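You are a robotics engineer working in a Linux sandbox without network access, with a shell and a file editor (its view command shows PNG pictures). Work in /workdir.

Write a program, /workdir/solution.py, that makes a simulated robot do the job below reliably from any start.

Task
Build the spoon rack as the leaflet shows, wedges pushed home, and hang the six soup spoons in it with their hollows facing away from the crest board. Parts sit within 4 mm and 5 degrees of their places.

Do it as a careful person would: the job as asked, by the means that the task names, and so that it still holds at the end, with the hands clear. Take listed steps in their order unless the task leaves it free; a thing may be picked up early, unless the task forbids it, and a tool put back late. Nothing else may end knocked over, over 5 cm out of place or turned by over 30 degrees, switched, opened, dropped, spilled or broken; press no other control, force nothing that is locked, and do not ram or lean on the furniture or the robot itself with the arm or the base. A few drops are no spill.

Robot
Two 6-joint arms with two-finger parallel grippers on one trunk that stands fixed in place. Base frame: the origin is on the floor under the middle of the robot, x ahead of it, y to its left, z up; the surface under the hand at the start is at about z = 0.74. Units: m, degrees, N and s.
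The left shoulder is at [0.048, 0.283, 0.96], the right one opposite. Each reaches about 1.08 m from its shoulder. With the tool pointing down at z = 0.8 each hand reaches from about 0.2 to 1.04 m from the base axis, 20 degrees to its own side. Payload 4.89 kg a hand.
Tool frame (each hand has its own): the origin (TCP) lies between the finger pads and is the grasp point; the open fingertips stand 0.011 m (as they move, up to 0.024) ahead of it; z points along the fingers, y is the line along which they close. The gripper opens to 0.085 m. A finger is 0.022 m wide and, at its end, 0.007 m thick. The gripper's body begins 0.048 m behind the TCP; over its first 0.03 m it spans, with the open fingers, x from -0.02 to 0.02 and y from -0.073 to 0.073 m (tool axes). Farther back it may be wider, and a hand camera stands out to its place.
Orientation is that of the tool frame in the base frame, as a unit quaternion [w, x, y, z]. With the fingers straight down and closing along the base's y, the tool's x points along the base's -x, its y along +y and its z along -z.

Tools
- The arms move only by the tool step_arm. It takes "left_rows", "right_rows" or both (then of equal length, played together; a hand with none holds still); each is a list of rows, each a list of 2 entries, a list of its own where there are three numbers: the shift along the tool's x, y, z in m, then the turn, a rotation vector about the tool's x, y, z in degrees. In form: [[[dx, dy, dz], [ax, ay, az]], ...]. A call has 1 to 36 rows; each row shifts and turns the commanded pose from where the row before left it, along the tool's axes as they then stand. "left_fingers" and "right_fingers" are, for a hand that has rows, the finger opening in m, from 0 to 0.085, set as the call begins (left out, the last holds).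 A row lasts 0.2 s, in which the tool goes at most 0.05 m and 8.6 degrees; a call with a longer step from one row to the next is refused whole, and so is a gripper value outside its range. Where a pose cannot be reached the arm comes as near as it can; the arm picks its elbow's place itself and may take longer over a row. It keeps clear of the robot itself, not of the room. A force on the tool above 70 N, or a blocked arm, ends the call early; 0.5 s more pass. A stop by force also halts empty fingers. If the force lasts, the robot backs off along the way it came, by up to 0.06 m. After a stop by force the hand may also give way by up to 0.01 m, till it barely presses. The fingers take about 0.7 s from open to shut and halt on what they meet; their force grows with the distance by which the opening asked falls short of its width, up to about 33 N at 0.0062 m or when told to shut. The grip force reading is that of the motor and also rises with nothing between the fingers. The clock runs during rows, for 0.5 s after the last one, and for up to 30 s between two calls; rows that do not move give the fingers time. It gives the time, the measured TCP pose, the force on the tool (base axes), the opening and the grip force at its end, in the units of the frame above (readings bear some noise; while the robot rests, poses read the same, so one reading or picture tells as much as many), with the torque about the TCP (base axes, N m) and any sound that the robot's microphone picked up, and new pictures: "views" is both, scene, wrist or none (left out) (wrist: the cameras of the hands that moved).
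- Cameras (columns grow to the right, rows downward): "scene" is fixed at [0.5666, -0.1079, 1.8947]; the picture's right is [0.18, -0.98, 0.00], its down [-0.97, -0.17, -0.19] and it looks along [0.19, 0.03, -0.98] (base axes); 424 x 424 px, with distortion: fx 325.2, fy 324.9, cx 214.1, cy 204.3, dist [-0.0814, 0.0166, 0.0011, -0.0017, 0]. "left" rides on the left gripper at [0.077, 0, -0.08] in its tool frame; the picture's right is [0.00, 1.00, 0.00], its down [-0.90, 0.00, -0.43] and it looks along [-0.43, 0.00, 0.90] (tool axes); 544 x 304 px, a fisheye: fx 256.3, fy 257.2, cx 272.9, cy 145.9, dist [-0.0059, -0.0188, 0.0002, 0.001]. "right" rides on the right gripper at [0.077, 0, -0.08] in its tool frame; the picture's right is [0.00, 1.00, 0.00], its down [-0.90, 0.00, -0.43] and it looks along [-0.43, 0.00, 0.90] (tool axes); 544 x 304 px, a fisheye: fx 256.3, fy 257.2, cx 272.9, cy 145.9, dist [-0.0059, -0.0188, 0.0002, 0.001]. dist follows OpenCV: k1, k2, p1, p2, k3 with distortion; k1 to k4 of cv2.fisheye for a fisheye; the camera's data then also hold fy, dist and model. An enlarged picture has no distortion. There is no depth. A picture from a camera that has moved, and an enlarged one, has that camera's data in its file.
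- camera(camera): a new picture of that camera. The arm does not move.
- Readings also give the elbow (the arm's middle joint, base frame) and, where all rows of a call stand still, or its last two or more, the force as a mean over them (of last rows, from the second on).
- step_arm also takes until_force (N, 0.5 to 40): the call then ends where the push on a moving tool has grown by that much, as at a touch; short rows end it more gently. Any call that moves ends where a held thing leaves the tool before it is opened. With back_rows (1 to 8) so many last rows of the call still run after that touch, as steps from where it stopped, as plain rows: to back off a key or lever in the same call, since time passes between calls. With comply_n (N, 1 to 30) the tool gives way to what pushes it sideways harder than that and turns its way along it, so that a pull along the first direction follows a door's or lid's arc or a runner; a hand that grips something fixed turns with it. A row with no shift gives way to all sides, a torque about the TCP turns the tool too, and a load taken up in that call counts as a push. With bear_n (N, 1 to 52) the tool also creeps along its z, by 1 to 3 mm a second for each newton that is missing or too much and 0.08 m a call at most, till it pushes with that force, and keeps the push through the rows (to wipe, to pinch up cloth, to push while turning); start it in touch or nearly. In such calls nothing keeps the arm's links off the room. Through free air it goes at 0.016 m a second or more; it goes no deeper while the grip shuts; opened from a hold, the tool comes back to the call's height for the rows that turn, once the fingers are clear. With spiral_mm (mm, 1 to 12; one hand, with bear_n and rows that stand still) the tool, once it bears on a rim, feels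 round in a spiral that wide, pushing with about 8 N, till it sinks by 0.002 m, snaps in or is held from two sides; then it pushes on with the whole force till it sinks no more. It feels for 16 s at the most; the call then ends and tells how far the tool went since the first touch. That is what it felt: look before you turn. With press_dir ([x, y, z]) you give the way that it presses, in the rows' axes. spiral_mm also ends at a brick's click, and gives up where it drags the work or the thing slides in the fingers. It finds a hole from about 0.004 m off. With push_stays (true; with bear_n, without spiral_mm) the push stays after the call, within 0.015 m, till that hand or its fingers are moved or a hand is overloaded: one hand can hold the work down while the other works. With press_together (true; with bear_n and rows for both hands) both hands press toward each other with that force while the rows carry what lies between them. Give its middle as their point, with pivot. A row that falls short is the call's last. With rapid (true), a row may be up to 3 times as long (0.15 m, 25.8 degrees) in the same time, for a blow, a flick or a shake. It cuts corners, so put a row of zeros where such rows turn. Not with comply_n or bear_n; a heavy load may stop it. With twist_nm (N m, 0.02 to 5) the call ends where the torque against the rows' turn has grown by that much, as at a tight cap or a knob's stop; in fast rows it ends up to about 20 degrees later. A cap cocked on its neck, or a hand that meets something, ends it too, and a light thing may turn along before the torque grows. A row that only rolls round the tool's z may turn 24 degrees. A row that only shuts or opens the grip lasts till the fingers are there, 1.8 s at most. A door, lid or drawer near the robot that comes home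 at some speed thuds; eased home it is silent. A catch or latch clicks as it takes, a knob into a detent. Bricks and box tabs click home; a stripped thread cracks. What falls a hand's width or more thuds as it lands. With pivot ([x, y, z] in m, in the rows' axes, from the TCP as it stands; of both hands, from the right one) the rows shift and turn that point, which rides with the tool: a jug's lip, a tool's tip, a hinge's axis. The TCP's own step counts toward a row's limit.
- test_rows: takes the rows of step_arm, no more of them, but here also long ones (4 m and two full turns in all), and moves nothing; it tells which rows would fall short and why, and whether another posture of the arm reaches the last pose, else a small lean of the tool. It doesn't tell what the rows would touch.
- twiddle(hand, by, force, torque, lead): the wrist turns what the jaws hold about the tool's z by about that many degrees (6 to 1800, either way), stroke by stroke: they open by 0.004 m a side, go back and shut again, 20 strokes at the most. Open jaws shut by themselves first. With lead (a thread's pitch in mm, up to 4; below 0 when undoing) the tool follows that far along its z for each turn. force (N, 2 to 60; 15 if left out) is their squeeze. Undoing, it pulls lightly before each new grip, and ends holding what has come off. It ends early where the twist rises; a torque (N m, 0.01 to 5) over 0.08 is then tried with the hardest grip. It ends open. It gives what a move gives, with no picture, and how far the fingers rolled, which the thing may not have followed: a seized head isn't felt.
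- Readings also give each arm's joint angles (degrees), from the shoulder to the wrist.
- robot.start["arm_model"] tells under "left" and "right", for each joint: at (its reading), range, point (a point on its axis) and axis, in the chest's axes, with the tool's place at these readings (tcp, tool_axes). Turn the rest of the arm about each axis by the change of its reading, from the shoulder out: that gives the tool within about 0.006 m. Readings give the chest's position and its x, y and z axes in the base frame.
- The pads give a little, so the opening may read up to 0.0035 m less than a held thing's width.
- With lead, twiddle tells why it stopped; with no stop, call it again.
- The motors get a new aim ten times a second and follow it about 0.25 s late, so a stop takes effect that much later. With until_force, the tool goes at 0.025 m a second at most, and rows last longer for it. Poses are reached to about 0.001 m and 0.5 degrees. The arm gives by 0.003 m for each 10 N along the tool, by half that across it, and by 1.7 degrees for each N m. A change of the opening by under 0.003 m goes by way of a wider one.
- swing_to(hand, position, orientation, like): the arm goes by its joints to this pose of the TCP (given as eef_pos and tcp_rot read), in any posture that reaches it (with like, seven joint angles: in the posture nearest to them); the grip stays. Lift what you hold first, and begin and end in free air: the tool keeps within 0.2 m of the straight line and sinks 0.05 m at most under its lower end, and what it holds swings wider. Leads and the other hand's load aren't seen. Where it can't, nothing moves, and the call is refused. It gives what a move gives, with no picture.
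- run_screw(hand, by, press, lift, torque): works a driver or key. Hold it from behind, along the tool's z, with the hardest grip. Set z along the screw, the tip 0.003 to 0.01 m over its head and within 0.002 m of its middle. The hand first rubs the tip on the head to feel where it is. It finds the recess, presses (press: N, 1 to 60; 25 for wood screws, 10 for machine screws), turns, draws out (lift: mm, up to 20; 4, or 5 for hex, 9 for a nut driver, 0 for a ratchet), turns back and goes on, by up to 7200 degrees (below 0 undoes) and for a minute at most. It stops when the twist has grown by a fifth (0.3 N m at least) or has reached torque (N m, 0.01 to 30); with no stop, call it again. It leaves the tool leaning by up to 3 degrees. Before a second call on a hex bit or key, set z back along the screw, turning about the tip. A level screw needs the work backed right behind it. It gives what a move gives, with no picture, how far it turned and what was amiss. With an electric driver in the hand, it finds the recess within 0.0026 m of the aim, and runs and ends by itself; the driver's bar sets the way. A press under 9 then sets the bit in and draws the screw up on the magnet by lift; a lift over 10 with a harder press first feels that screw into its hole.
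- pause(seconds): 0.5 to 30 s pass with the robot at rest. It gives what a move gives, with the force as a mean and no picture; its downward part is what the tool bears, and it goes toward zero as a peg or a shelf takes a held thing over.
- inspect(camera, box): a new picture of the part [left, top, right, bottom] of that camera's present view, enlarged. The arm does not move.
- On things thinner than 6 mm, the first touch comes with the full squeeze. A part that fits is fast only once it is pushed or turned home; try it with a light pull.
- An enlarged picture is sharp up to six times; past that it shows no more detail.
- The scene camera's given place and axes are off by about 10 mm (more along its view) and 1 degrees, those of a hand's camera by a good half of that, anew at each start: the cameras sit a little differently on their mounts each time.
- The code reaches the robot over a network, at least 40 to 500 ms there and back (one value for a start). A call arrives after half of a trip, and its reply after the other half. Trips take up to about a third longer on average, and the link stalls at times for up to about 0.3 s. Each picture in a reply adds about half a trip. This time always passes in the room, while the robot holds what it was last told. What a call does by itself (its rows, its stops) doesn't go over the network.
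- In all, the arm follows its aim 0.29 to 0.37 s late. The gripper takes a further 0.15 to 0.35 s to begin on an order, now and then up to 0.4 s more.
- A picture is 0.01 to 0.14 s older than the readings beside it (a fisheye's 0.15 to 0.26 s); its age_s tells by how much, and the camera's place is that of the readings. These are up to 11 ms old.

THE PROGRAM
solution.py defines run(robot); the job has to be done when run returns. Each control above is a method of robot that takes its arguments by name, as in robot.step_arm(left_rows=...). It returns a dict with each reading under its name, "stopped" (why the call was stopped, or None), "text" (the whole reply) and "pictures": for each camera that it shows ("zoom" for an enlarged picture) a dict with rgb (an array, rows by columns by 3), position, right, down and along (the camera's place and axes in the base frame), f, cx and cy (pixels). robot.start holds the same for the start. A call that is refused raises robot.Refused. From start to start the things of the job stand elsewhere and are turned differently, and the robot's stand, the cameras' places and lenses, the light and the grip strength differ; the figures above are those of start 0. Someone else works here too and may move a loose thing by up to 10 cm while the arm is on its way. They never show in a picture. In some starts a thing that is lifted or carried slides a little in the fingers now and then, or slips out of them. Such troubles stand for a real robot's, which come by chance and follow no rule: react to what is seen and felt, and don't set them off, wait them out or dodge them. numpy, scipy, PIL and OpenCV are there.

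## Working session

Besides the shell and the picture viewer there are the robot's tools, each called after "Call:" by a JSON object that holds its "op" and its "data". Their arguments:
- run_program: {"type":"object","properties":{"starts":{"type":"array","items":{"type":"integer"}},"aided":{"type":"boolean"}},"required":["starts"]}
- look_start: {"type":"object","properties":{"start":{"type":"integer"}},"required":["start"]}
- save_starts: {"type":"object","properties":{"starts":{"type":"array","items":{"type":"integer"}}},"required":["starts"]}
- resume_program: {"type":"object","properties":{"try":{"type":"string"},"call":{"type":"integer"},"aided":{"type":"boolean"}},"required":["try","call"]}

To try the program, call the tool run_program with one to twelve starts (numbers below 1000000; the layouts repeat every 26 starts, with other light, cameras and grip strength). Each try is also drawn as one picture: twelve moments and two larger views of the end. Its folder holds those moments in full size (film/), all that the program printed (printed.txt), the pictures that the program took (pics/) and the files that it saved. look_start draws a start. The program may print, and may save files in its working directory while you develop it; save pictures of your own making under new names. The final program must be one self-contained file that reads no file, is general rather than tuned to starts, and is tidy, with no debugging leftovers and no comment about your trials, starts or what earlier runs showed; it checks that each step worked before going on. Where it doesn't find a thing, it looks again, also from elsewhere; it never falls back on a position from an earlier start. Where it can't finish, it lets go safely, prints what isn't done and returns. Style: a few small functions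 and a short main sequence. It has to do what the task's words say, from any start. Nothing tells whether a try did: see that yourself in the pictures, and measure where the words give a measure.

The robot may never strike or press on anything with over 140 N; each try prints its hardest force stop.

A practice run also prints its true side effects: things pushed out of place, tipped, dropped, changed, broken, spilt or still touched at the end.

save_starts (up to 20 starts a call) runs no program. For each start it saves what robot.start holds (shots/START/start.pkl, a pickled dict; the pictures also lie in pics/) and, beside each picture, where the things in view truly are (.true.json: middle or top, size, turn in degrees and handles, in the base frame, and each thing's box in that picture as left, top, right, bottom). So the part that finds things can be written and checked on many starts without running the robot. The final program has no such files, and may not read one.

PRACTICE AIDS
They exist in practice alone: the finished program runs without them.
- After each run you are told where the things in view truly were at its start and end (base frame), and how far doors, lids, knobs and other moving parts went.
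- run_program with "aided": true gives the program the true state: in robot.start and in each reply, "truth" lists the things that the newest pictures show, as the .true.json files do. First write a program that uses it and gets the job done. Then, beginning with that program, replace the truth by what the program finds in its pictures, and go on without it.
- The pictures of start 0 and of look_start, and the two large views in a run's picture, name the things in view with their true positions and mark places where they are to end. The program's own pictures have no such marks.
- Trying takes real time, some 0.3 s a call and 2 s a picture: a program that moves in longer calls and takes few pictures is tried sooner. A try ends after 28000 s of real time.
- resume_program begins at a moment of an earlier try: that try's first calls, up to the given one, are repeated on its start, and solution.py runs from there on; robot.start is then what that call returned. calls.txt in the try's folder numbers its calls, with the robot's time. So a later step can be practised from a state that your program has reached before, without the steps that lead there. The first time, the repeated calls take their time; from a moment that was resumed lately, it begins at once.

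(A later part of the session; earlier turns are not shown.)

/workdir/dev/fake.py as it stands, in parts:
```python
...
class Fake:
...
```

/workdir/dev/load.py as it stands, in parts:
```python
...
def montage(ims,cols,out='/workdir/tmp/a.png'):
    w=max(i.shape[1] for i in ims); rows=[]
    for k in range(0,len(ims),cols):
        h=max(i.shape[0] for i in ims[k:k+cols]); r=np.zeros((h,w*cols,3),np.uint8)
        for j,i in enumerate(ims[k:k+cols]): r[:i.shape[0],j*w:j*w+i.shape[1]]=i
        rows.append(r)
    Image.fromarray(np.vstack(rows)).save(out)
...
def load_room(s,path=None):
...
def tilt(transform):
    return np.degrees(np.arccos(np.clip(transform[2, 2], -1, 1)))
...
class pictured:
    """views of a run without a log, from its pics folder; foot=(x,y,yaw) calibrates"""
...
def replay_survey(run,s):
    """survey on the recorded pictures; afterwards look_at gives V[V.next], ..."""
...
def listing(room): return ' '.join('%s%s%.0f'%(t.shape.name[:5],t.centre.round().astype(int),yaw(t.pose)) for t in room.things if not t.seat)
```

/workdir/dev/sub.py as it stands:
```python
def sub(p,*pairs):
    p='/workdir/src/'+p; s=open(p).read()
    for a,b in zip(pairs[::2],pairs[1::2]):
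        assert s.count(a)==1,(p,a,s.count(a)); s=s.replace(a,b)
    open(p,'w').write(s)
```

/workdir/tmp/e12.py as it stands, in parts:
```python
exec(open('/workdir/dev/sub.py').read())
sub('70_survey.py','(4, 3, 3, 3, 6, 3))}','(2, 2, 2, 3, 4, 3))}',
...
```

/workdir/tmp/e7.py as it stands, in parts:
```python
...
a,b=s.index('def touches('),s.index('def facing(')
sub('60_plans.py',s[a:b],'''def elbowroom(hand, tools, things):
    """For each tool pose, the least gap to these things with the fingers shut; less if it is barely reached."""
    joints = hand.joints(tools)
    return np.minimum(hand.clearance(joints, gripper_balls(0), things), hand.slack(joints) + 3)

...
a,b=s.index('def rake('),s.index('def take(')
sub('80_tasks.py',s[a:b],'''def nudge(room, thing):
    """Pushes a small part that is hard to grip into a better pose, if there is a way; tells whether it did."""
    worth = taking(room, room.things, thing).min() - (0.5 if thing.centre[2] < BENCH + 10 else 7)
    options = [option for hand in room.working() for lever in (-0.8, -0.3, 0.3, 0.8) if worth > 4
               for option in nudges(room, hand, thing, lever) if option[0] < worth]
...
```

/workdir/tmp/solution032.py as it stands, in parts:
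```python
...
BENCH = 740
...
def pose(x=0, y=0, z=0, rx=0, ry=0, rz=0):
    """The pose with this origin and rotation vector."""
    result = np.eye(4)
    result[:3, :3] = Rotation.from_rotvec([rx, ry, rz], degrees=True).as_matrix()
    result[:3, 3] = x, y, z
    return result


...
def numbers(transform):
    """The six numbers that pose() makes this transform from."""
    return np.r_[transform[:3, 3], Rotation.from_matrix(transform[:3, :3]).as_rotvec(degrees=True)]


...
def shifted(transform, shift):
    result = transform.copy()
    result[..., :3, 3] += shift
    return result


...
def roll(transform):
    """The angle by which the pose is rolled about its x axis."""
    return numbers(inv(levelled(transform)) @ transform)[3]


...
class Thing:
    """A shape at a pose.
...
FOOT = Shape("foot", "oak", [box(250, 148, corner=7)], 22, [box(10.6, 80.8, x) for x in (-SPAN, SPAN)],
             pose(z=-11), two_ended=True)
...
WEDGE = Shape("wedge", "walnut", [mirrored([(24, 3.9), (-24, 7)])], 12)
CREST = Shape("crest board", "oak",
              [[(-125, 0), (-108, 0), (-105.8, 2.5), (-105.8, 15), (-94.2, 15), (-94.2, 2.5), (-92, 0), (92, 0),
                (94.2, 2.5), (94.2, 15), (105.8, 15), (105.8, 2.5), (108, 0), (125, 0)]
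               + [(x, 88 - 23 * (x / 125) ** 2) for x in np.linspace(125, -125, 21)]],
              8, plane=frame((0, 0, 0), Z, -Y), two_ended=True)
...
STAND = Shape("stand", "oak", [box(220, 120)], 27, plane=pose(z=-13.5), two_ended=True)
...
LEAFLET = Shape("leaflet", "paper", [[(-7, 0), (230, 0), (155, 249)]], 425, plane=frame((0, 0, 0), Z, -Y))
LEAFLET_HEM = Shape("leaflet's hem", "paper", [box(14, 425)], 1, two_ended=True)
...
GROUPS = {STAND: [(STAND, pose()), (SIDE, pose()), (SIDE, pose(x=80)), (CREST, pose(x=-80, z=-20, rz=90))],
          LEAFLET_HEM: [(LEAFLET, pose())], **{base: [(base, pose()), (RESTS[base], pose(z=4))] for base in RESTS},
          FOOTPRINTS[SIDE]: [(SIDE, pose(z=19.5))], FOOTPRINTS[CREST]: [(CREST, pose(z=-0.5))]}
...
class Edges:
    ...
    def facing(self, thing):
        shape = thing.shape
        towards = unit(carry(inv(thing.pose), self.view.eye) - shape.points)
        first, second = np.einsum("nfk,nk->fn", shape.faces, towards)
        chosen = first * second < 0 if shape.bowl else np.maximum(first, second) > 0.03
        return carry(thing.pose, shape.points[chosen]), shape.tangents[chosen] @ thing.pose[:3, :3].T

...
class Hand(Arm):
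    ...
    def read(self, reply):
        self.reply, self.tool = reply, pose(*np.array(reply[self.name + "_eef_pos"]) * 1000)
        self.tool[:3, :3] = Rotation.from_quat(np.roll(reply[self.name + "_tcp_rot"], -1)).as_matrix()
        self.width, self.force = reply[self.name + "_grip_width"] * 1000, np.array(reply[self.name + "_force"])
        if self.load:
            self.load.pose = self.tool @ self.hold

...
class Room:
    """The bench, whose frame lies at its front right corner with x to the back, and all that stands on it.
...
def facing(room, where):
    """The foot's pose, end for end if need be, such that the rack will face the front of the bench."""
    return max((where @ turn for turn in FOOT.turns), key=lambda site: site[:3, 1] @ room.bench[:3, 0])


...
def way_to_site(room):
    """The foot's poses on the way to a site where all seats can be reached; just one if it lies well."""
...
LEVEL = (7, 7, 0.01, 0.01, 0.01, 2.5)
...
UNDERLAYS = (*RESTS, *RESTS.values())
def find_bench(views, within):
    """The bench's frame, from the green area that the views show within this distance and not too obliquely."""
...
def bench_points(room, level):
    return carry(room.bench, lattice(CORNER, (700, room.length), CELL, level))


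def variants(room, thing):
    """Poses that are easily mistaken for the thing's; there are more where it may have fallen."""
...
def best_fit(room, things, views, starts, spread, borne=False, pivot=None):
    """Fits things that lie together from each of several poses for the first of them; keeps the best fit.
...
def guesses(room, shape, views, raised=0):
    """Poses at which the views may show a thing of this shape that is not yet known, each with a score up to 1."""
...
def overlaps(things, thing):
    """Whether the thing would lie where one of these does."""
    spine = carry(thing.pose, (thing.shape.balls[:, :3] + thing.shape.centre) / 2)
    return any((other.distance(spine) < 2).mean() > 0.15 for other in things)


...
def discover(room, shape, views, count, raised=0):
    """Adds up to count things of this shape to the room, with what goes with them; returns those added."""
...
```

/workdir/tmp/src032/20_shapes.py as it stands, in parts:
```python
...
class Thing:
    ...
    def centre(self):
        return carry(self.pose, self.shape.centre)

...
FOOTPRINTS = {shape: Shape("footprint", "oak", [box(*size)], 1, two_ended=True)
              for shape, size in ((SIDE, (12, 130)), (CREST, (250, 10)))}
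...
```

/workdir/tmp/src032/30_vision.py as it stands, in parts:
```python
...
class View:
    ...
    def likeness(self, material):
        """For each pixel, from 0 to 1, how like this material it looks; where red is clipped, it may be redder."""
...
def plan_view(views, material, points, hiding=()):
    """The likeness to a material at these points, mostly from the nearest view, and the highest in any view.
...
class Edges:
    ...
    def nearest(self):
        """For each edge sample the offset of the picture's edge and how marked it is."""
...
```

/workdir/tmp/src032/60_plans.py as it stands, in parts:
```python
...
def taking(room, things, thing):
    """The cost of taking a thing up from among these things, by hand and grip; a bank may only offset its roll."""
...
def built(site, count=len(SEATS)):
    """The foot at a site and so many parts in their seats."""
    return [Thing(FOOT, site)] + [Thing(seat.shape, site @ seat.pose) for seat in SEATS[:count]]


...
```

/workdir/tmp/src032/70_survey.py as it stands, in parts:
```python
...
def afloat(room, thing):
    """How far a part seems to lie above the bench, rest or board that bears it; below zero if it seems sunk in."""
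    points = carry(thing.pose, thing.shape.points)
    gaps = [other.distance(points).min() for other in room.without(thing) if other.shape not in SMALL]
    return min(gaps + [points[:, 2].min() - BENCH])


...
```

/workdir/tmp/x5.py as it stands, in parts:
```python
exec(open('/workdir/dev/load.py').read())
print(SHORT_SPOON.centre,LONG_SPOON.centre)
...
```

```bash
cd /workdir; sed -n '1,88p;105,181p;200,260p' src/70_survey.py; grep -n "LEAFLET =" -A3 src/20_shapes.py; sed -n '/^def replay_survey/,/^def listing/p' dev/load.py; sed -n '/^def site_cost/,$p' src/60_plans.py; ls runs/032_start192/pics | wc -l; python - <<'E'
import glob,cv2,numpy as np
f=sorted(glob.glob('runs/032_start192/pics/*.png')); f=[x for x in f if 'scene' not in x][:24]
ims=[cv2.putText(cv2.resize(cv2.imread(x),(408,228)),x.split('/')[-1][:5],(4,20),0,.6,(0,255,255),2) for x in f]
cv2.imwrite('tmp/a.png',np.vstack([np.hstack(ims[i:i+4]) for i in range(0,24,4)]))
E
```

```text
# ---------------------------------------------------------------- finding things

CELL, CORNER = 2, np.array([-40, -40])
LEVEL = (7, 7, 0.01, 0.01, 0.01, 2.5)
# For each shape: its outline's height over the bench, how far a first guess may be off, and the merit that it needs.
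GUESSES = {FOOT: (22, UNCALIBRATED, 1.3), STAND: (27, UNCALIBRATED, 1.05), LEAFLET_HEM: (1, LEVEL, 0.75),
           SHELF: (22, (4, 4, 6, 2, 3, 2), 0.9), WEDGE: (12, (4, 4, 1, 1, 1, 5), 1.25),
           LONG_SPOON: (22, (4, 4, 6, 10, 5, 3), 1.1), SHORT_SPOON: (22, (4, 4, 6, 10, 6, 4), 1.1),
           **dict.fromkeys(FOOTPRINTS.values(), (1, (9, 9, 0.01, 0.01, 0.01, 4), 0.9)),
           **dict.fromkeys(RESTS, (6, (1.5, 1.5, 0.01, 0.01, 0.01, 1.5), 0.8))}
PLAY = {WEDGE: (3, 1, 1, 1, 1, 2), CREST: (5, 2, 2, 1, 3, 1), **dict.fromkeys(SPOONS, (2, 2, 2, 3, 4, 3))}
LOOSE = {SHELF: 2, LONG_SPOON: 3, SHORT_SPOON: 3, **dict.fromkeys(RESTS, 1), WEDGE: 4}
COUNTS = {SIDE: 2, CREST: 1, **LOOSE}
UNDERLAYS = (*RESTS, *RESTS.values())


def find_bench(views, within):
    """The bench's frame, from the green area that the views show within this distance and not too obliquely."""
    points = lattice((-200, -1500), (1900, 1700), 5, BENCH)
    green = np.zeros(points.shape[:2], bool)
    for view in views:
        near = norm(points - view.eye, axis=-1) < min(within, 2.5 * (view.eye[2] - BENCH))
        green |= (sample(view.usable * view.likeness("bench"), view.pixels(points)) > 0.6) & near
    green = ndimage.binary_opening(green, np.ones((4, 4)))
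    if green.sum() < 4000:
        raise Trouble("the bench is not in view")
    labels = ndimage.label(ndimage.binary_dilation(green, iterations=20))[0] * green
    spots = points[labels == np.argmax(np.bincount(labels[green]))]
    hull = spots[spatial.ConvexHull(spots[:, :2]).vertices]
    turn = pose(rz=min(np.arange(-90, 90, 0.5), key=lambda angle: np.ptp(hull @ heading(angle))))
    return turn @ pose(*carry(inv(turn), hull).min(0))


def blanket(height, beyond=0):
    """A layer that covers the bench from this far to the left of its right edge."""
    return Field(np.pad(np.ones((160, 70), bool), 1), (-10, beyond - 10), 10), height


def overview(room, offset=0):
    """Views of the bench from high above."""
    spots = zip(itertools.cycle((150 + offset, 400 - offset)), range(150, 1051, 150))
    return [look_at(room.hands, carry(room.bench, (x, y, 0)), 430) for x, y in spots]


def fill_gaps(room, views):
    """Adds views of the largest parts of the bench top that these do not show."""
    points, large = carry(room.bench, lattice((0, 0), (550, room.length), 10, 8)), room.standing()
    unseen = ndimage.binary_erosion(np.min([thing.distance(points) for thing in large], 0) > 0)
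    for _ in range(3):
        depths = ndimage.distance_transform_edt(unseen & (plan_view(views, "bench", points, large)[1] < 0))
        if depths.max() < 2:
            break
        target = points.reshape(-1, 3)[depths.argmax()]
        unseen &= norm(points - target, axis=-1) > 60
        views.append(look_at(room.hands, target, 380))


def bench_points(room, level):
    return carry(room.bench, lattice(CORNER, (700, room.length), CELL, level))


def variants(room, thing):
    """Poses that are easily mistaken for the thing's; there are more where it may have fallen."""
    shape, fallen = thing.shape, thing.shape in room.dropped or thing.shape is WEDGE
    ends = [pose(), pose(rz=180)] if shape in (WEDGE, STAND, LEAFLET, SIDE) else [pose()]
    rolls = [pose(rx=angle) for angle in (0, 22, -22, 44, -44)] if shape.bowl or fallen and shape is SHELF else [pose()]
    rolls += [lying @ pose(rx=angle) for lying in OVERTURNED.get(shape, ())[:fallen]
              for angle in ((0, 20, -20) if shape.bowl else (0,))]
    return [thing.pose] * (len(rolls) > 2) + [levelled(thing.pose) @ end @ rolled for end in ends for rolled in rolls]


def slid(thing):
    """Poses to which a long board may have been shifted with most of its edges still in line."""
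    return [thing.pose @ pose(x) for x in range(-96, 97, 12)]


def leeway(room, shape):
    """How far a first guess at the pose of a thing of this shape may be off."""
    return np.maximum(GUESSES[shape][1], (0, 0, 5, 6, 6, 0)) if shape in room.dropped else GUESSES[shape][1]


def afloat(room, thing):
    """How far a part seems to lie above the bench, rest or board that bears it; below zero if it seems sunk in."""
    points = carry(thing.pose, thing.shape.points)
    gaps = [other.distance(points).min() for other in room.without(thing) if other.shape not in SMALL]
    return min(gaps + [points[:, 2].min() - BENCH])


def nearest(views, thing, count):
    return sorted(views, key=lambda view: norm(view.eye - thing.centre))[:count]


def doubt(shape, image, x, y, angle):
    """What speaks against a match in a plan view: walnut past a wedge's end, a leaflet sideways or off the bench."""
    if shape is WEDGE:
        ends = ((x, y) + np.outer([-36, -31, 31, 36], heading(angle)[:2])) / CELL
        return 0.4 * abs(sample(image, ends.reshape(2, 2, 2))).mean(1).max()
    return shape is LEAFLET_HEM and (abs(heading(angle)[1]) > 0.6 or not 140 < x < 620)


def guesses(room, shape, views, raised=0):
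    """Poses at which the views may show a thing of this shape that is not yet known, each with a score up to 1."""
    level = GUESSES[shape][0] + raised
    image = plan_view(views, shape.material, bench_points(room, level), room.things)[0]
    if shape in (STAND, *FOOTPRINTS.values()):
        green = plan_view(views, "bench", bench_points(room, 0), room.things)[1]
        image = np.where(green < 0, -1, np.sqrt((1 - green) * np.maximum(image, 0)))
    found = [(score - doubt(shape, image, x, y, angle),
              room.bench @ pose(*CORNER + (x, y), level - shape.thick / 2, rz=angle) @ pose(*-shape.centre))
             for score, x, y, angle in matches(shape, image, CELL)]
    return sorted(found, key=lambda guess: -guess[0])


def overlaps(things, thing):
    """Whether the thing would lie where one of these does."""
    spine = carry(thing.pose, (thing.shape.balls[:, :3] + thing.shape.centre) / 2)
    return any((other.distance(spine) < 2).mean() > 0.15 for other in things)


def lacking(room, shape):
    """How many things of this shape have yet to be found."""
    return COUNTS[shape] - sum(thing.shape is shape for thing in room.things)


def discover(room, shape, views, count, raised=0):
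    """Adds up to count things of this shape to the room, with what goes with them; returns those added."""
    found, added = [], []
    for score, where in guesses(room, shape, views, raised)[:count + 4] if count > 0 else []:
        things = [Thing(part, where @ offset) for part, offset in GROUPS.get(shape, [(shape, pose())])]
        starts = [where] if shape.bowl and shape not in room.dropped else variants(room, things[0])
        near = nearest(views, things[0], 1 if shape in (FOOT, STAND, LEAFLET_HEM) else 3)
        fit = best_fit(room, things, near, starts, leeway(room, shape))
        if not raised or abs(afloat(room, things[0])) < 5:
            found.append((score + fit.support, things))
    for merit, things in sorted(found, key=lambda entry: -entry[0]):
        if merit > GUESSES[shape][2] and count and (shape in RESTS or not overlaps(room.things, things[0])):
            room.things, added, count = room.things + things, added + things, count - 1
    return added


def insist(room, shape, views):
    """Finds the one thing of this shape, with more views if need be."""
    for offset in (120, 250, None):
        things = discover(room, shape, views, 1)
        if things or offset is None:
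            break
        views += overview(room, offset)
    if not things:
        raise Trouble(f"the {shape.name} was not found")
    return things


def working_length(room, views):
    """How far from the bench's right edge the first large thing to the left of the stand lies."""
    green = plan_view(views, "bench", bench_points(room, 0), room.things)[1]
    solid = ndimage.binary_opening((green[:, 30:280] >= 0) & (green[:, 30:280] < 0.3), np.ones((12, 30)))
    places = CORNER[1] + CELL * np.flatnonzero(solid.any(1))
    return min(places[places > carry(inv(room.bench), room.stock[0].centre)[1] + 130], default=room.length) - 5


def shown(room, thing, views):
    """Whether the views show the thing where it is thought to be."""
    return Fit([Thing(thing.shape, thing.pose)], nearest(views, thing, 3), [1.5] * 6, room.without(thing)).support > 0.6



def empty_seats(room, seats):
    return [seat for seat in seats if all(thing.seat is not seat for thing in room.rack)]


def take_stock(room, views):
    """Finds the parts that lie about or have fallen on something, and the rests and other clutter between them."""
    fill_gaps(room, views)
    shapes = [shape for shape in COUNTS if shape in LOOSE or shape in room.dropped]
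    doubtful = [thing for thing in room.things
                if thing.shape in shapes and not thing.seat and not shown(room, thing, views)]
    room.things = kept = [thing for thing in room.without(*doubtful) if thing.shape not in UNDERLAYS]
    for raised, shape in itertools.product((0, -10, 22, 115, 165), shapes):
        if raised <= 0 or shape in room.dropped and (shape in LOOSE or raised < 30):
            discover(room, FOOTPRINTS.get(shape, shape), views, lacking(room, shape), raised)
    for seat in empty_seats(room, SEATS)[:1]:
        if seat.shape in room.dropped and lacking(room, seat.shape):
            reclaim(room, seat, views)
    for thing in doubtful:
        if lacking(room, thing.shape) and not overlaps(room.without(*kept), thing):
            room.things = room.things + [thing]
    room.stock = [thing for thing in room.stock if thing in room.things]
    points, low = bench_points(room, 12), [thing for thing in room.things if thing.shape in SMALL + UNDERLAYS]
    walnut = plan_view(views, "walnut", points, room.without(*low))[0]
    clutter = ndimage.binary_opening(abs(walnut) > 0.5, np.ones((3, 3)))
    for thing in low + room.standing():
        clutter &= thing.distance(points) > (12 if thing.shape in UNDERLAYS else 7)
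    room.layers = [blanket(130, room.length), (Field(clutter, CORNER, CELL), 11)]


def orient(room, pictures):
    """Finds the bench in the first pictures, and draws the arms clear of its wall."""
    views = [View(pictures["scene"], Lens(pictures["scene"]))] + [hand.view(pictures[hand.name]) for hand in room.hands]
    for hand in room.hands:
        views[0].blank(hand.idle + (0, 0, 0, 40))
    room.bench, room.layers = find_bench(views, 3000), [blanket(265)]
    for hand in room.hands:
        hand.withdraw()


def survey(room):
    """Finds all that is on the bench, and calibrates the hand cameras on the foot."""
    room.things, room.layers, room.length = [], [blanket(265)], 1400
    views, close = overview(room), []
    room.bench = find_bench(views, 800)
    room.rack, room.stock, leaflet = (insist(room, shape, views) for shape in (FOOT, STAND, LEAFLET_HEM))
    room.length = working_length(room, views)
    room.layers = [blanket(130, room.length), blanket(45)]
    for hand in room.hands:
        if len(vantages(hand, room.rack[0].centre, 250, [], 0)) > 5:
            for _ in range(5):
                close.append(look_at([hand], room.rack[0].centre, 250, [v for v in close if v.lens is hand.lens], 75))
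    if calibrate(views + close, room.rack[0]) > 0.4 or not room.working():
        raise Trouble("the views of the foot do not agree")
    room.bench, room.wall = find_bench(views, 800), 30
    best_fit(room, room.stock, nearest(views + close, room.stock[0], 5), [flat(room.stock[0].pose, STAND.thick)], LEVEL)
    Fit(leaflet, nearest(views, leaflet[0], 3), LEVEL, room.things)
    take_stock(room, views)
153:LEAFLET = Shape("leaflet", "paper", [[(-7, 0), (230, 0), (155, 249)]], 425, plane=frame((0, 0, 0), Z, -Y))
154-LEAFLET_HEM = Shape("leaflet's hem", "paper", [box(14, 425)], 1, two_ended=True)
155-FOOTPRINTS = {shape: Shape("footprint", "oak", [box(*size)], 1, two_ended=True)
156-              for shape, size in ((SIDE, (12, 130)), (CREST, (250, 10)))}
def replay_survey(run,s):
    """survey on the recorded pictures; afterwards look_at gives V[V.next], ..."""
    global look_at
    V=pictured(run); room=Room(Fake(s%26)); V.next=2; V.width=85
    for h in room.hands: h.lens=V.lenses[h.name]
    def look_at(*a,**k): V.next+=1; return V[V.next-1]
    room.bench=find_bench(V[2:9],800); room.layers=[blanket(265)]
    for h in room.hands: h.withdraw()
    survey(room); V.width=40
    return room,V
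def listing(room): return ' '.join('%s%s%.0f'%(t.shape.name[:5],t.centre.round().astype(int),yaw(t.pose)) for t in room.things if not t.seat)
def site_cost(room, site, takes, waiting):
    """How hard it is to build the rack at this site and to take up the waiting parts from beside it.

    takes gives the cost of taking up the sides and the crest.
    """
    around, total = [thing for thing in room.things if thing.shape in (STAND, LEAFLET, CREST)], 0
    for index, seat in sorted(enumerate(SEATS), key=lambda entry: entry[1].shape is not CREST):
        take = takes.get(seat.shape, GRIPS[seat.shape].costs)
        total += (take + seating(room, built(site, index) + around, seat, site, take < take.min() + 5)).min() ** 2
        if np.isinf(total):
            return total
    for thing in waiting:
        total += min(taking(room, built(site, 2 if thing.shape is SHELF else 4) + around, thing).min(), 16) ** 2
    return total


class Drags:
    """The cheapest ways to drag the foot over the bench, on a grid of shifts and turns round its present pose."""

    def __init__(self, room):
        self.room, foot = room, room.rack[0]
        steps = np.meshgrid(np.arange(-168, 90, 8), np.arange(-200, 201, 10), np.arange(-124, 125, 4), indexing="ij")
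        self.places = np.zeros(steps[0].shape + (4, 4)) + [pose(rz=angle) @ foot.pose for angle in steps[2][0, 0]]
        self.places[..., :3, 3] = foot.pose[:3, 3] + np.stack(steps[:2], -1) @ room.bench[:3, :2].T
        start, small = (steps[0] == 0) & (steps[1] == 0) & (steps[2] == 0), small_things(room)
        gaps = floor_gaps(room, floor_plan(room, room.without(foot, *small)), FOOT, self.places)
        free = gaps >= min(gaps[start][0], 6)
        reached = np.zeros_like(free)
        for hand, grip in itertools.product(room.hands, GRIPS[FOOT].poses):
            reached[free & ~reached] = hand.slack(hand.joints(self.places[free & ~reached] @ grip)) > 4
        free &= reached
        tolls = np.where(free, 1 + np.maximum(16 - gaps, 0) / 4, np.inf)
        tolls[free] += 5 * (floor_gaps(room, floor_plan(room, small, False), FOOT, self.places[free]) < 8)
        self.costs, self.roomy = np.where(start, 0, np.inf), gaps > 9
        for _ in range(70):
            self.costs = np.minimum(self.costs, ndimage.minimum_filter(self.costs, 3) + tolls)

    def sites(self):
        """Cells with the foot pulled as near as it will come, at various turns and places along the bench."""
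        cells = np.argwhere(np.isfinite(self.costs) & self.roomy)
        local = inv(self.room.bench) @ self.places[tuple(cells.T)]
        turns = np.degrees(np.arcsin(local[:, 0, 0] * np.sign(local[:, 1, 0])))
        order = np.argsort(local[:, 0, 3] + 0.3 * self.costs[tuple(cells.T)])
        groups = np.rint(np.c_[turns / 4, local[:, 1, 3] / 20])[order]
        first = np.unique(groups, axis=0, return_index=True)[1]
        return [tuple(cell) for cell in cells[order[np.sort(first[abs(groups[first, 0]) < 12])]][:150]]

    def way(self, cell):
        """The foot's poses from the present one to that of a cell."""
        cells, costs = [np.array(cell)], np.pad(self.costs, 1, constant_values=np.inf)
        steps = np.array(sorted(itertools.product((-1, 0, 1), repeat=3), key=norm))
        while self.costs[tuple(cells[-1])] > 0:
            cells.append(cells[-1] + steps[np.argmin(costs[tuple((cells[-1] + 1 + steps).T)])])
        return self.places[tuple(np.array(cells[::-1]).T)]


def small_things(room):
    return [thing for thing in room.things if thing.shape in SMALL and not thing.seat]


def way_to_site(room):
    """The foot's poses on the way to a site where all seats can be reached; just one if it lies well."""
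    takes = {shape: np.max([taking(room, room.things, thing) for thing in room.things if thing.shape is shape], 0)
             for shape in (SIDE, CREST)}
    waiting = [thing for thing in room.things
               if thing.shape is SHELF or thing.shape is WEDGE and np.isinf(taking(room, room.things, thing).min())]
    present = site_cost(room, facing(room, room.rack[0].pose), takes, waiting)
    if present > 12:
        drags = Drags(room)
        costs = {cell: site_cost(room, facing(room, drags.places[cell]), takes, waiting) + drags.costs[cell] / 10
                 for cell in drags.sites()}
        cell = min(costs, key=costs.get, default=None)
        if cell and costs[cell] + 4 < present:
            return drags.way(cell)
    return room.rack[0].pose[None]
552
```

View /workdir/tmp/a.png

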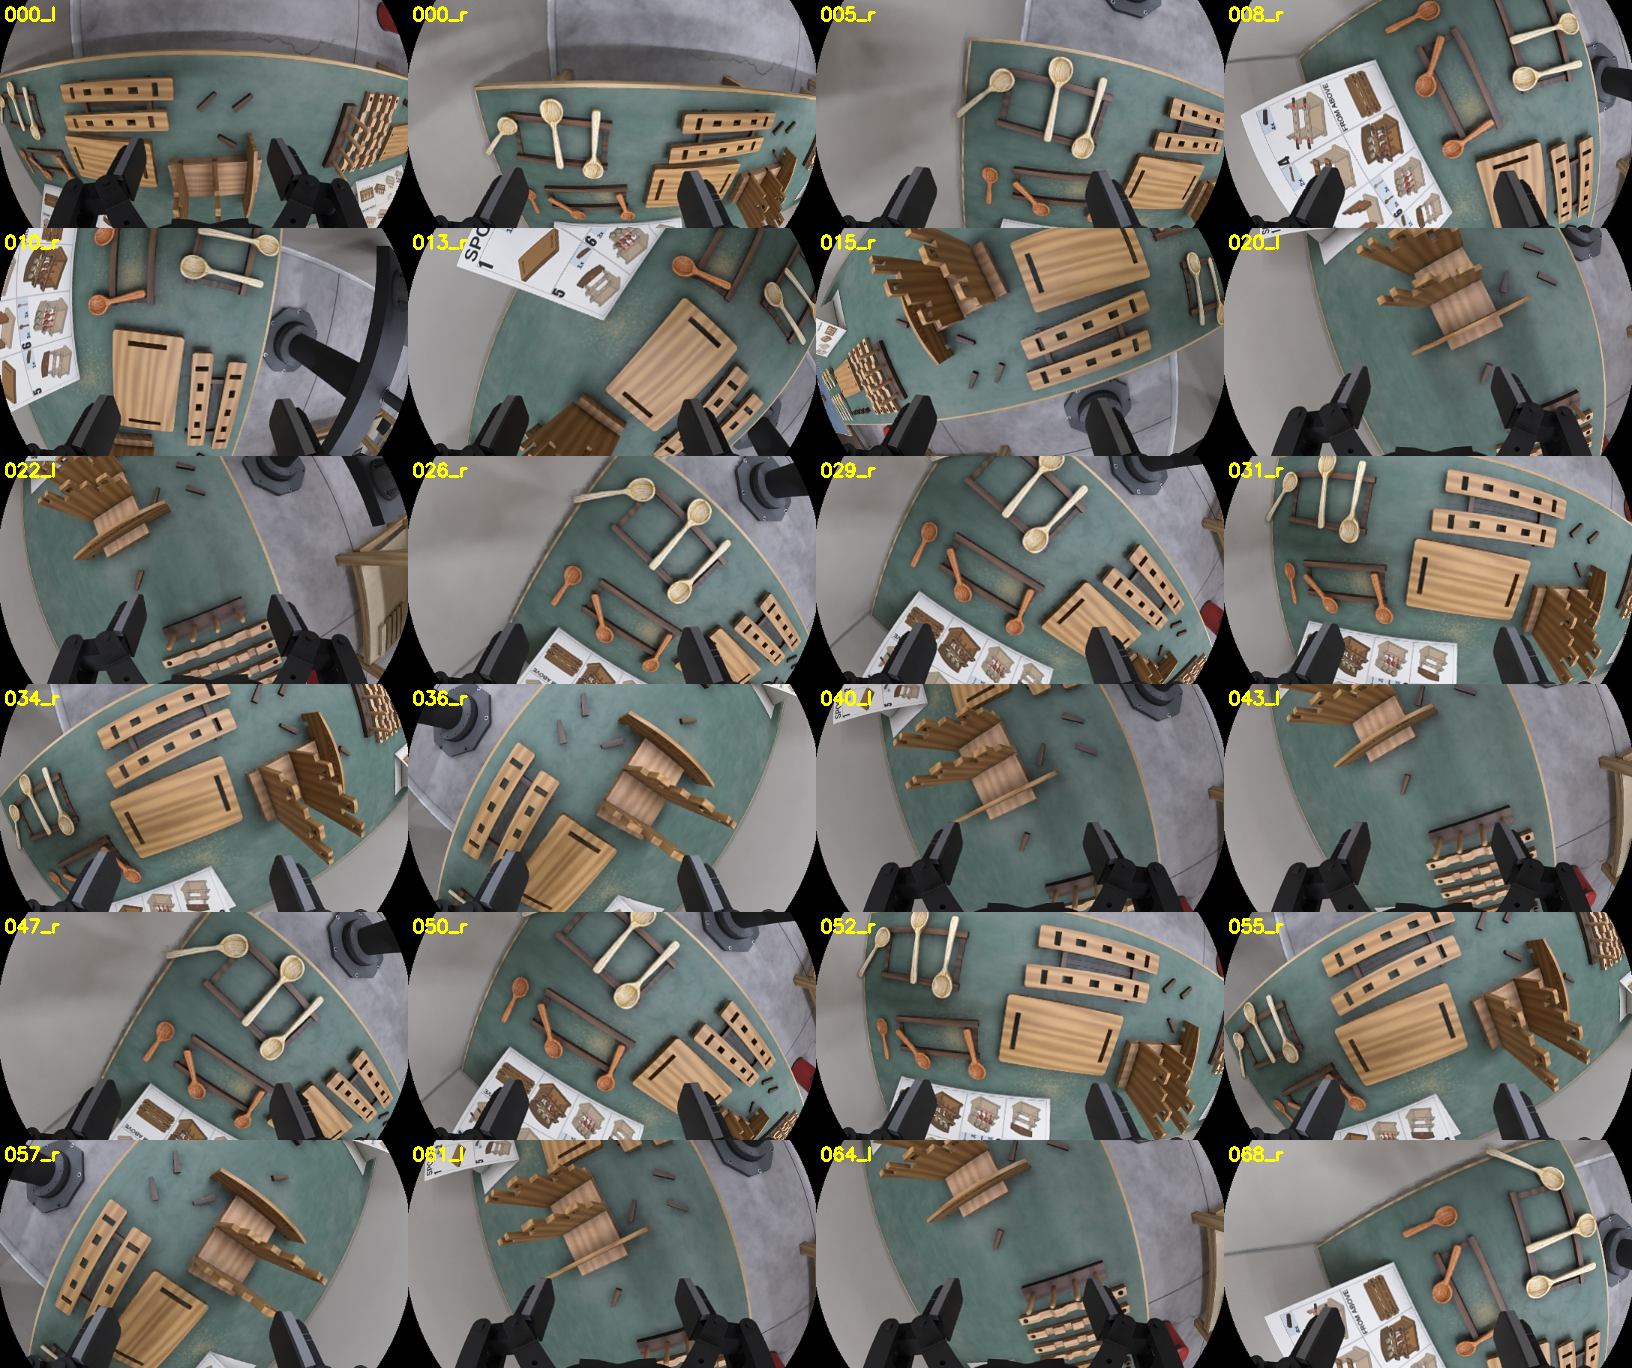

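```bash
cd /workdir && export OMP_NUM_THREADS=1 OPENBLAS_NUM_THREADS=1; sed -n '5,12p' src/30_vision.py; grep -n "def likeness" -A12 src/30_vision.py; grep -n "def matches" -A26 src/30_vision.py; grep -n "def plan_view" -A16 src/30_vision.py; sed -n '/^def relay_move/,/^def elbowroom/p' src/60_plans.py | tail -36; cat > tmp/y1.py <<'E'
exec(open('/workdir/dev/load.py').read())
V=pictured('032_start192'); room=Room(Fake(192%26)); room.length=1400
views=V[2:9]; room.bench=find_bench(views,800); print(numbers(room.bench))
for sh in (FOOT,STAND): print([t.centre for t in discover(room,sh,views,1)][:1])
for vs in (views,V[2:23]):
  for score,where in guesses(room,LEAFLET_HEM,vs)[:6]:
    things=[Thing(p,where@o) for p,o in GROUPS[LEAFLET_HEM]]
    fit=best_fit(room,things,nearest(vs,things[0],1),variants(room,things[0]),LEVEL)
    print('%.2f %.2f %d'%(score,fit.support,fit.seen),numbers(inv(room.bench)@where)[[0,1,5]],numbers(inv(room.bench)@things[0].pose)[[0,1,5]],overlaps(room.things,things[0]))
im=plan_view(views,'paper',bench_points(room,1),room.things)[0]
montage([np.uint8(np.dstack([x]*3)*127+127) for x in (im,views[1].likeness('paper'),views[3].likeness('paper'))],3)
t0=time.time(); room,V=replay_survey('032_start189',189); print(listing(room),time.time()-t0)
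pickle.dump(dict(bench=room.bench,length=room.length,clutter=room.layers[1][0].values<0,things=[(t.shape.name+("%d"%t.shape.high[1] if t.shape in UNDERLAYS else ""),t.pose) for t in room.things]),open('tmp/room189.pkl','wb'))
for t in room.things:
    if t.shape is WEDGE: print(t.centre,taking(room,room.things,t).min(),taking(room,built(pose(894,7,762,rz=-84),4)+[x for x in room.things if x.shape in (STAND,LEAFLET,CREST)],t).min())
E
time timeout 200 python tmp/y1.py
```

```text
# Logarithms of red/green, blue/green and brightness, less those of the bench top: the mean and the spread.
COLOURS = {"oak": ((0.42, -0.29, 0.1), (0.09, 0.15, 0.7)), "walnut": ((0.32, -0.01, -0.4), (0.11, 0.1, 0.5)),
           "ash": ((0.27, -0.12, 0.5), (0.08, 0.12, 0.37)), "cherry": ((0.57, -0.34, 0.1), (0.09, 0.12, 0.5)),
           "paper": ((0.17, 0.11, 0.6), (0.08, 0.08, 0.3)), "bench": ((0, 0, -0.2), (0.08, 0.09, 0.9))}


def log_colours(rgb):
    logs = np.log(cv2.GaussianBlur(rgb.astype(np.float32), (0, 0), 0.6) + 4)
74:    def likeness(self, material):
75-        """For each pixel, from 0 to 1, how like this material it looks; where red is clipped, it may be redder."""
76-        mean, spread = np.float32(COLOURS[material])
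77-        off = (self.colours - mean) / spread
78-        clipped = (self.picture["rgb"][..., 0] > 247) & (self.picture["rgb"][..., 2] < 215) & (off[..., 0] < 0)
79-        off[clipped, 0] /= 3
80-        return np.minimum(1.4 * np.exp(-0.5 * (off ** 2).sum(-1)), 1)
81-
82-
83-def sample(image, pixels):
84-    """The image at a two-dimensional array of pixel positions."""
85-    return cv2.remap(np.asarray(image, np.float32), pixels.astype(np.float32), None, cv2.INTER_LINEAR)
86-
111:def matches(shape, image, cell):
112-    """Places in a plan view where the shape's outline fits, the best first: the score up to 1, x, y and angle."""
113-    half = int((shape.radius + 12) / cell)
114-    points = lattice((-half * cell,) * 2, ((half + 0.5) * cell,) * 2, cell, 0)
115-    middle, image = (shape.low + shape.high) / 2, np.pad(np.where(image < 0, 0.3, image), half)
116-    best, angles = -1.0, 0.0
117-    for angle in np.arange(0, 360 / len(shape.turns), 7.5 if shape.radius < 40 else 4):
118-        away = shape.field(carry(pose(*middle, rz=-angle), points))
119-        inside, border = away < 0, (away > 1.5) & (away < 11)
120-        template = inside / inside.sum() - border / border.sum()
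121-        score = cv2.matchTemplate(np.float32(image), np.float32(template), cv2.TM_CCORR)
122-        best, angles = np.maximum(score, best), np.where(score > best, angle, angles)
123-    peaks = np.argwhere((best == ndimage.maximum_filter(best, int(22 / cell))) & (best > 0.25))
124-    return sorted([(best[row, column], column * cell, row * cell, angles[row, column]) for row, column in peaks])[::-1]
125-
126-
127-class Edges:
128-    """The edges of some things that a view should show, and how the picture changes across each."""
129-
130-    def __init__(self, view, things, others, reach):
131-        self.view, self.offsets = view, np.arange(-reach, reach + 0.1, 0.5)
132-        points, tangents = np.concatenate([self.facing(thing) for thing in things], 1)
133-        shown = sample(view.usable, view.pixels(points)[None])[0] > 0.9 if len(points) else np.zeros(0, bool)
134-        for other in others + [thing for thing in things if not thing.shape.bowl]:
135-            shown[shown] = ~other.hides(points[shown], view.eye)
136-        self.points, self.pixels = points[shown], view.pixels(points[shown])
137-        along = view.pixels(self.points + tangents[shown]) - self.pixels
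93:def plan_view(views, material, points, hiding=()):
94-    """The likeness to a material at these points, mostly from the nearest view, and the highest in any view.
95-
96-    Both are -1 where no view shows the point.
97-    """
98-    total, weight = np.zeros((2,) + points.shape[:2])
99-    highest = weight - 1
100-    for view in views:
101-        pixels, far = view.pixels(points), norm(points - view.eye, axis=-1)
102-        shown = (sample(view.usable, pixels) > 0.9) & (far < 800)
103-        for thing in hiding:
104-            shown[shown] = ~thing.hides(points[shown], view.eye)
105-        trust, likeness = shown * (300 / far) ** 6, sample(view.likeness(material), pixels)
106-        total, weight = total + trust * likeness, weight + trust
107-        highest = np.maximum(highest, np.where(shown, likeness, -1))
108-    return np.where(weight > 0, total / np.maximum(weight, 1e-9), -1), highest
109-

    def reaching(places, tools, costs):
        handy = np.isfinite(costs) & (costs <= np.sort(costs)[..., 11:12])
        return costs + strains(room, others, thing.shape, places[:, None] @ tools, LIFT, handy)

    def relay(places, costs, onward):
        astray = 20 + norm(places[:, :3, 3] - carry(site, -200 * Y), axis=1) / 50
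        later = 2 + cramped + remoteness(places, thing.pose) / 500 + np.minimum(onward.min((1, 2)), astray)
        return Move(room, thing, reaching(shifted(places, 4.5 * Z), known.holds, costs) + later[:, None, None], places)

    seated = reaching(spots, known.poses, known.costs + seating(room, others, seat, site).min(0))
    if abs(roll(thing.origin if thing in room.loads() else thing.pose)) < 65 or thing.shape not in OVERTURNED:
        return relay(spots, take, seated)
    lying, drop = OVERTURNED[thing.shape]
    unfit = np.where(np.maximum(lying @ known.holds, drop @ known.holds)[:, 2, 2] < -0.2, 0, np.inf)
    move = relay(spots @ drop, take + unfit, seated)
    if np.isinf(move.cost):
        move = relay(spots @ lying, take, reaching(spots @ lying, known.poses, known.costs + unfit))
    return move


def best_move(room, seat, *parts):
    """The easiest move that brings one of the parts into the seat or nearer to it; it may be impossible."""
    later = room.things + [Thing(seat.shape, room.rack[0].pose @ seat.pose)]
    now = {thing: min(taking(room, room.things, thing).min(), 20) for thing in parts}
    urgency = {thing: min(taking(room, later, thing).min(), 20) - now[thing]
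               - norm(thing.centre - later[-1].centre) / 200 for thing in parts}
    moves = [direct_move(room, thing, seat) for thing in parts]
    if min(move.cost for move in moves) > 4 and seat.shape in LOOSE:
        thing = min(parts, key=now.get)
        moves.append(relay_move(room, seat, room.things, thing))
        moves[-1].cost += 3 * thing.relays
    return min(moves, key=lambda move: move.cost - urgency[move.thing])


def elbowroom(hand, tools, things):
[ 559.94 -581.33  740.      0.      0.     -1.  ]
[array([841.09, -37.37, 769.77])]
[]
0.26 0.43 112 [498. 314.   0.] [ 512.    323.5  -177.81] False
-0.60 0.47 71 [690. 298.   0.] [ 696.72  293.41 -177.25] False
-0.63 0.29 101 [690. 234.   0.] [683.14 221.38   0.96] False
-0.66 0.28 116 [ -32. 1064.    0.] [ -30.69 1069.05  179.39] False
-0.66 0.31 111 [690. 174.   0.] [ 676.14  169.09 -178.73] False
-0.67 0.28 114 [ -32. 1112.    0.] [ -31.31 1114.63  177.86] False
-0.62 0.47 71 [690. 298.   0.] [ 696.72  293.41 -177.25] False
-0.64 0.29 101 [690. 234.   0.] [683.14 221.38   0.96] False
-0.65 0.27 136 [ -32. 1068.    0.] [ -36.97 1057.12    1.96] False
-0.69 0.31 111 [690. 174.   0.] [ 676.14  169.09 -178.73] False
-0.70 0.21 54 [-32. 924.   0.] [ -45.2   931.03 -178.14] False
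-0.73 0.33 54 [-32. 826.   0.] [-33.41 817.53 179.55] False
foot[944 -23 751]94 stand[883 261 753]-90 side[885 261 852]-90 side[885 181 852]-90 crest[883 341 791]0 leafl[1189 -247  865]2 shelf[763 -59 761]86 shelf[688 -54 761]86 long [ 742 -417  759]-180 long [ 742 -261  761]-180 long [ 742 -339  760]-180 short[ 936 -346  761]-172 short[ 925 -243  761]-179 short[ 795 -521  746]-27 spoon[ 926 -320  743]91 rest'[ 926 -320  747]91 spoon[ 746 -339  743]90 rest'[ 746 -339  747]90 wedge[927 412 746]156 wedge[1065   83  744]-127 wedge[771 227 746]105 wedge[819  50 746]86 31.937092781066895
[926.55 411.76 746.  ] 1.0 1.0
[1064.88   82.74  743.96] inf inf
[771.49 226.83 745.7 ] 1.0443213296398892 1.0
[818.83  49.54 745.92] 1.0 inf
real	0m42.067s
user	0m40.965s
sys	0m1.164s
```

View /workdir/tmp/a.png

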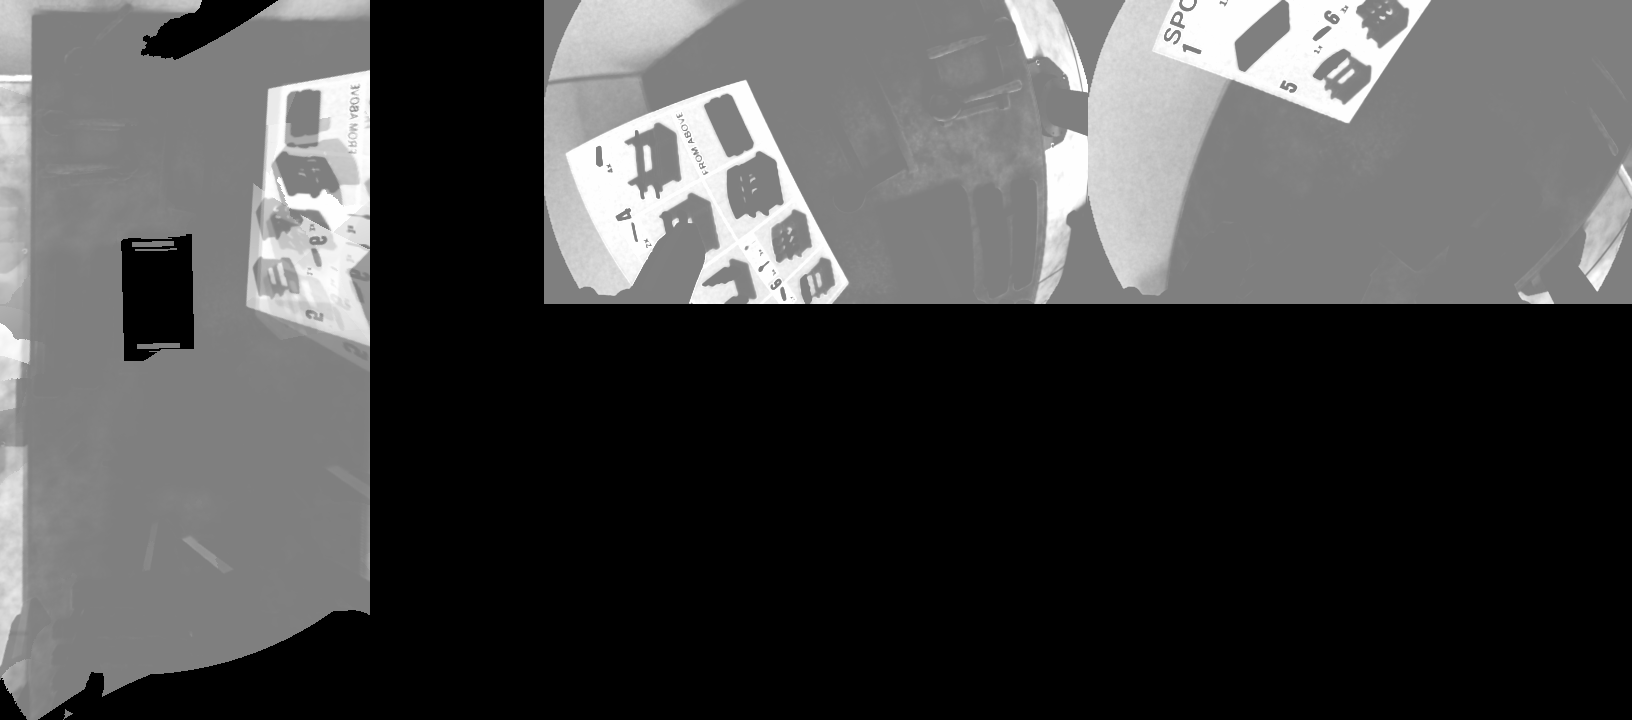

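```bash
cd /workdir && export OMP_NUM_THREADS=1 OPENBLAS_NUM_THREADS=1; cat > tmp/e13.py <<'E'
exec(open('/workdir/dev/sub.py').read())
sub('70_survey.py','''    image = plan_view(views, shape.material, bench_points(room, level), room.things)[0]
    if shape in (STAND, *FOOTPRINTS.values()):
''','''    image, highest = plan_view(views, shape.material, bench_points(room, level), room.things)
    if shape is LEAFLET_HEM:
        green = plan_view(views, "bench", bench_points(room, 0), room.things)[1]
        image = np.maximum(highest - np.roll(highest, 7, 1), 0) * (np.roll(green, 9, 1) > 0.4)
    if shape in (STAND, *FOOTPRINTS.values()):
''',
'''        if not raised or abs(afloat(room, things[0])) < 5:
''','''        if shape is WEDGE and not raised:
            things[0].pose = shifted(things[0].pose, Z * max(BENCH + WEDGE.thick / 2 - things[0].centre[2], 0))
        if not raised or abs(afloat(room, things[0])) < 5:
''')
E
python tmp/e13.py; cat > tmp/y2.py <<'E'
exec(open('/workdir/dev/load.py').read())
room=load_room(7,'tmp/room189.pkl'); w=[t for t in room.things if t.shape is WEDGE][1]; print(numbers(w.pose),tilt(w.pose))
w.pose=shifted(w.pose,Z*(746-w.centre[2])); site=facing(room,way_to_site(room)[-1]); A=[x for x in room.things if x.shape in (STAND,LEAFLET,CREST)]
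print(numbers(site),taking(room,room.things,w).min(),taking(room,built(site,4)+A,w).min(),taking(room,built(site,7)+A,Thing(WEDGE,pose(1066,82,746,rz=-126))).min(),taking(room,built(pose(894,7,762,rz=-84),4)+A,w).min(),flush=True)
for d in ['032_start192','029_start163']+['032_start%d'%s for s in (182,184,186,187,188,189,190,191,193,194,195)]+['030_start%d'%s for s in range(170,178)]+['031_start%d'%s for s in (178,179,180,181,183,185)]:
    V=pictured(d); room.things=[]; room.length=1400; views=V[2:9]; room.bench=find_bench(views,800); out=[]
    for score,where in guesses(room,LEAFLET_HEM,views)[:3]:
        things=[Thing(p,where@o) for p,o in GROUPS[LEAFLET_HEM]]
        if score>0:
            fit=best_fit(room,things,nearest(views,things[0],1),variants(room,things[0]),LEVEL)
            out.append('%.2f+%.2f %s'%(score,fit.support,numbers(things[0].pose)[[0,1,5]].round()))
    print(d[-3:],*out,sep='  ',flush=True)
E
time timeout 170 python tmp/y2.py; grep -n "^GROUPS" -A4 src/20_shapes.py
```

```text
[1064.88   82.74  743.96   49.76  -95.56  -97.29] 90.16981233593259
[880.06 -62.74 762.    -0.    -0.   -90.48] inf 5.4411145863202215 inf inf
192  0.49+0.96 [1037. -229.    3.]  0.45+0.35 [1034.  -44. -177.]  0.43+0.35 [1032.  -62. -175.]
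163  0.88+0.62 [1086. -242.   -2.]
182  0.79+0.77 [1074. -321.    4.]  0.79+0.76 [1076. -345.    4.]
184  0.88+0.98 [1077. -357.    4.]
186  0.59+0.40 [1079. -235.    6.]  0.59+0.55 [1077. -278.    3.]  0.59+0.95 [1075. -209.    4.]
187  0.81+0.68 [1073. -275.   -9.]
188  0.87+0.77 [1083. -220.   -2.]  0.84+0.37 [1082. -243.   -2.]
189  0.70+0.81 [1081. -252.    0.]  0.48+0.60 [1083. -394.    1.]
190  0.59+0.51 [1027. -342.    6.]  0.59+0.47 [1024. -311.    6.]
191  0.80+0.67 [1053. -342.   -5.]
193  0.72+0.95 [1047. -269.    9.]  0.71+0.95 [1047. -269.    9.]
194  0.64+0.35 [1032. -134.  170.]
195  0.67+0.88 [ 640. -823.  -38.]  0.65+0.39 [ 654. -776.  141.]
170  0.44+0.36 [1038. -231. -178.]  0.44+0.43 [1040. -282. -178.]  0.42+0.55 [1078. -442.    3.]
171  0.68+0.46 [1027. -337.    6.]  0.68+0.47 [1012. -329. -174.]
172  0.75+0.84 [845. 600.  38.]
173  0.56+0.68 [1069. -271.    2.]  0.55+0.99 [1070. -259.    3.]  0.53+0.34 [1051. -155. -177.]
174  0.64+0.57 [1053. -357.    0.]  0.45+0.37 [1049. -495. -178.]  0.45+0.42 [1084. -527.    3.]
175  0.62+0.50 [1050. -308.    6.]  0.61+0.36 [1051. -307.    9.]  0.61+0.29 [1030. -276. -172.]
176  0.78+0.67 [1069. -267.    3.]  0.77+0.65 [1069. -267.    3.]  0.75+0.37 [1055. -310. -179.]
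177  0.59+0.84 [1012. -203.    1.]  0.57+0.86 [1012. -203.    1.]  0.56+0.43 [ 991. -257.  178.]
178  0.85+0.56 [1000. -324.    1.]
179  0.62+0.65 [1100. -342.   -3.]
180  0.87+0.55 [1037. -310.    3.]
181  0.66+0.55 [ 998. -346.    2.]  0.64+0.57 [ 999. -347.    2.]
183  0.66+0.91 [802. 606.  40.]  0.62+0.30 [836. 564.  41.]
185  0.77+0.57 [1043. -278.    0.]
163:GROUPS = {STAND: [(STAND, pose()), (SIDE, pose()), (SIDE, pose(x=80)), (CREST, pose(x=-80, z=-20, rz=90))],
164-          LEAFLET_HEM: [(LEAFLET, pose())], **{base: [(base, pose()), (RESTS[base], pose(z=4))] for base in RESTS},
165-          FOOTPRINTS[SIDE]: [(SIDE, pose(z=19.5))], FOOTPRINTS[CREST]: [(CREST, pose(z=-0.5))]}
166-
167-
real	0m40.134s
user	0m39.749s
sys	0m0.669s
```

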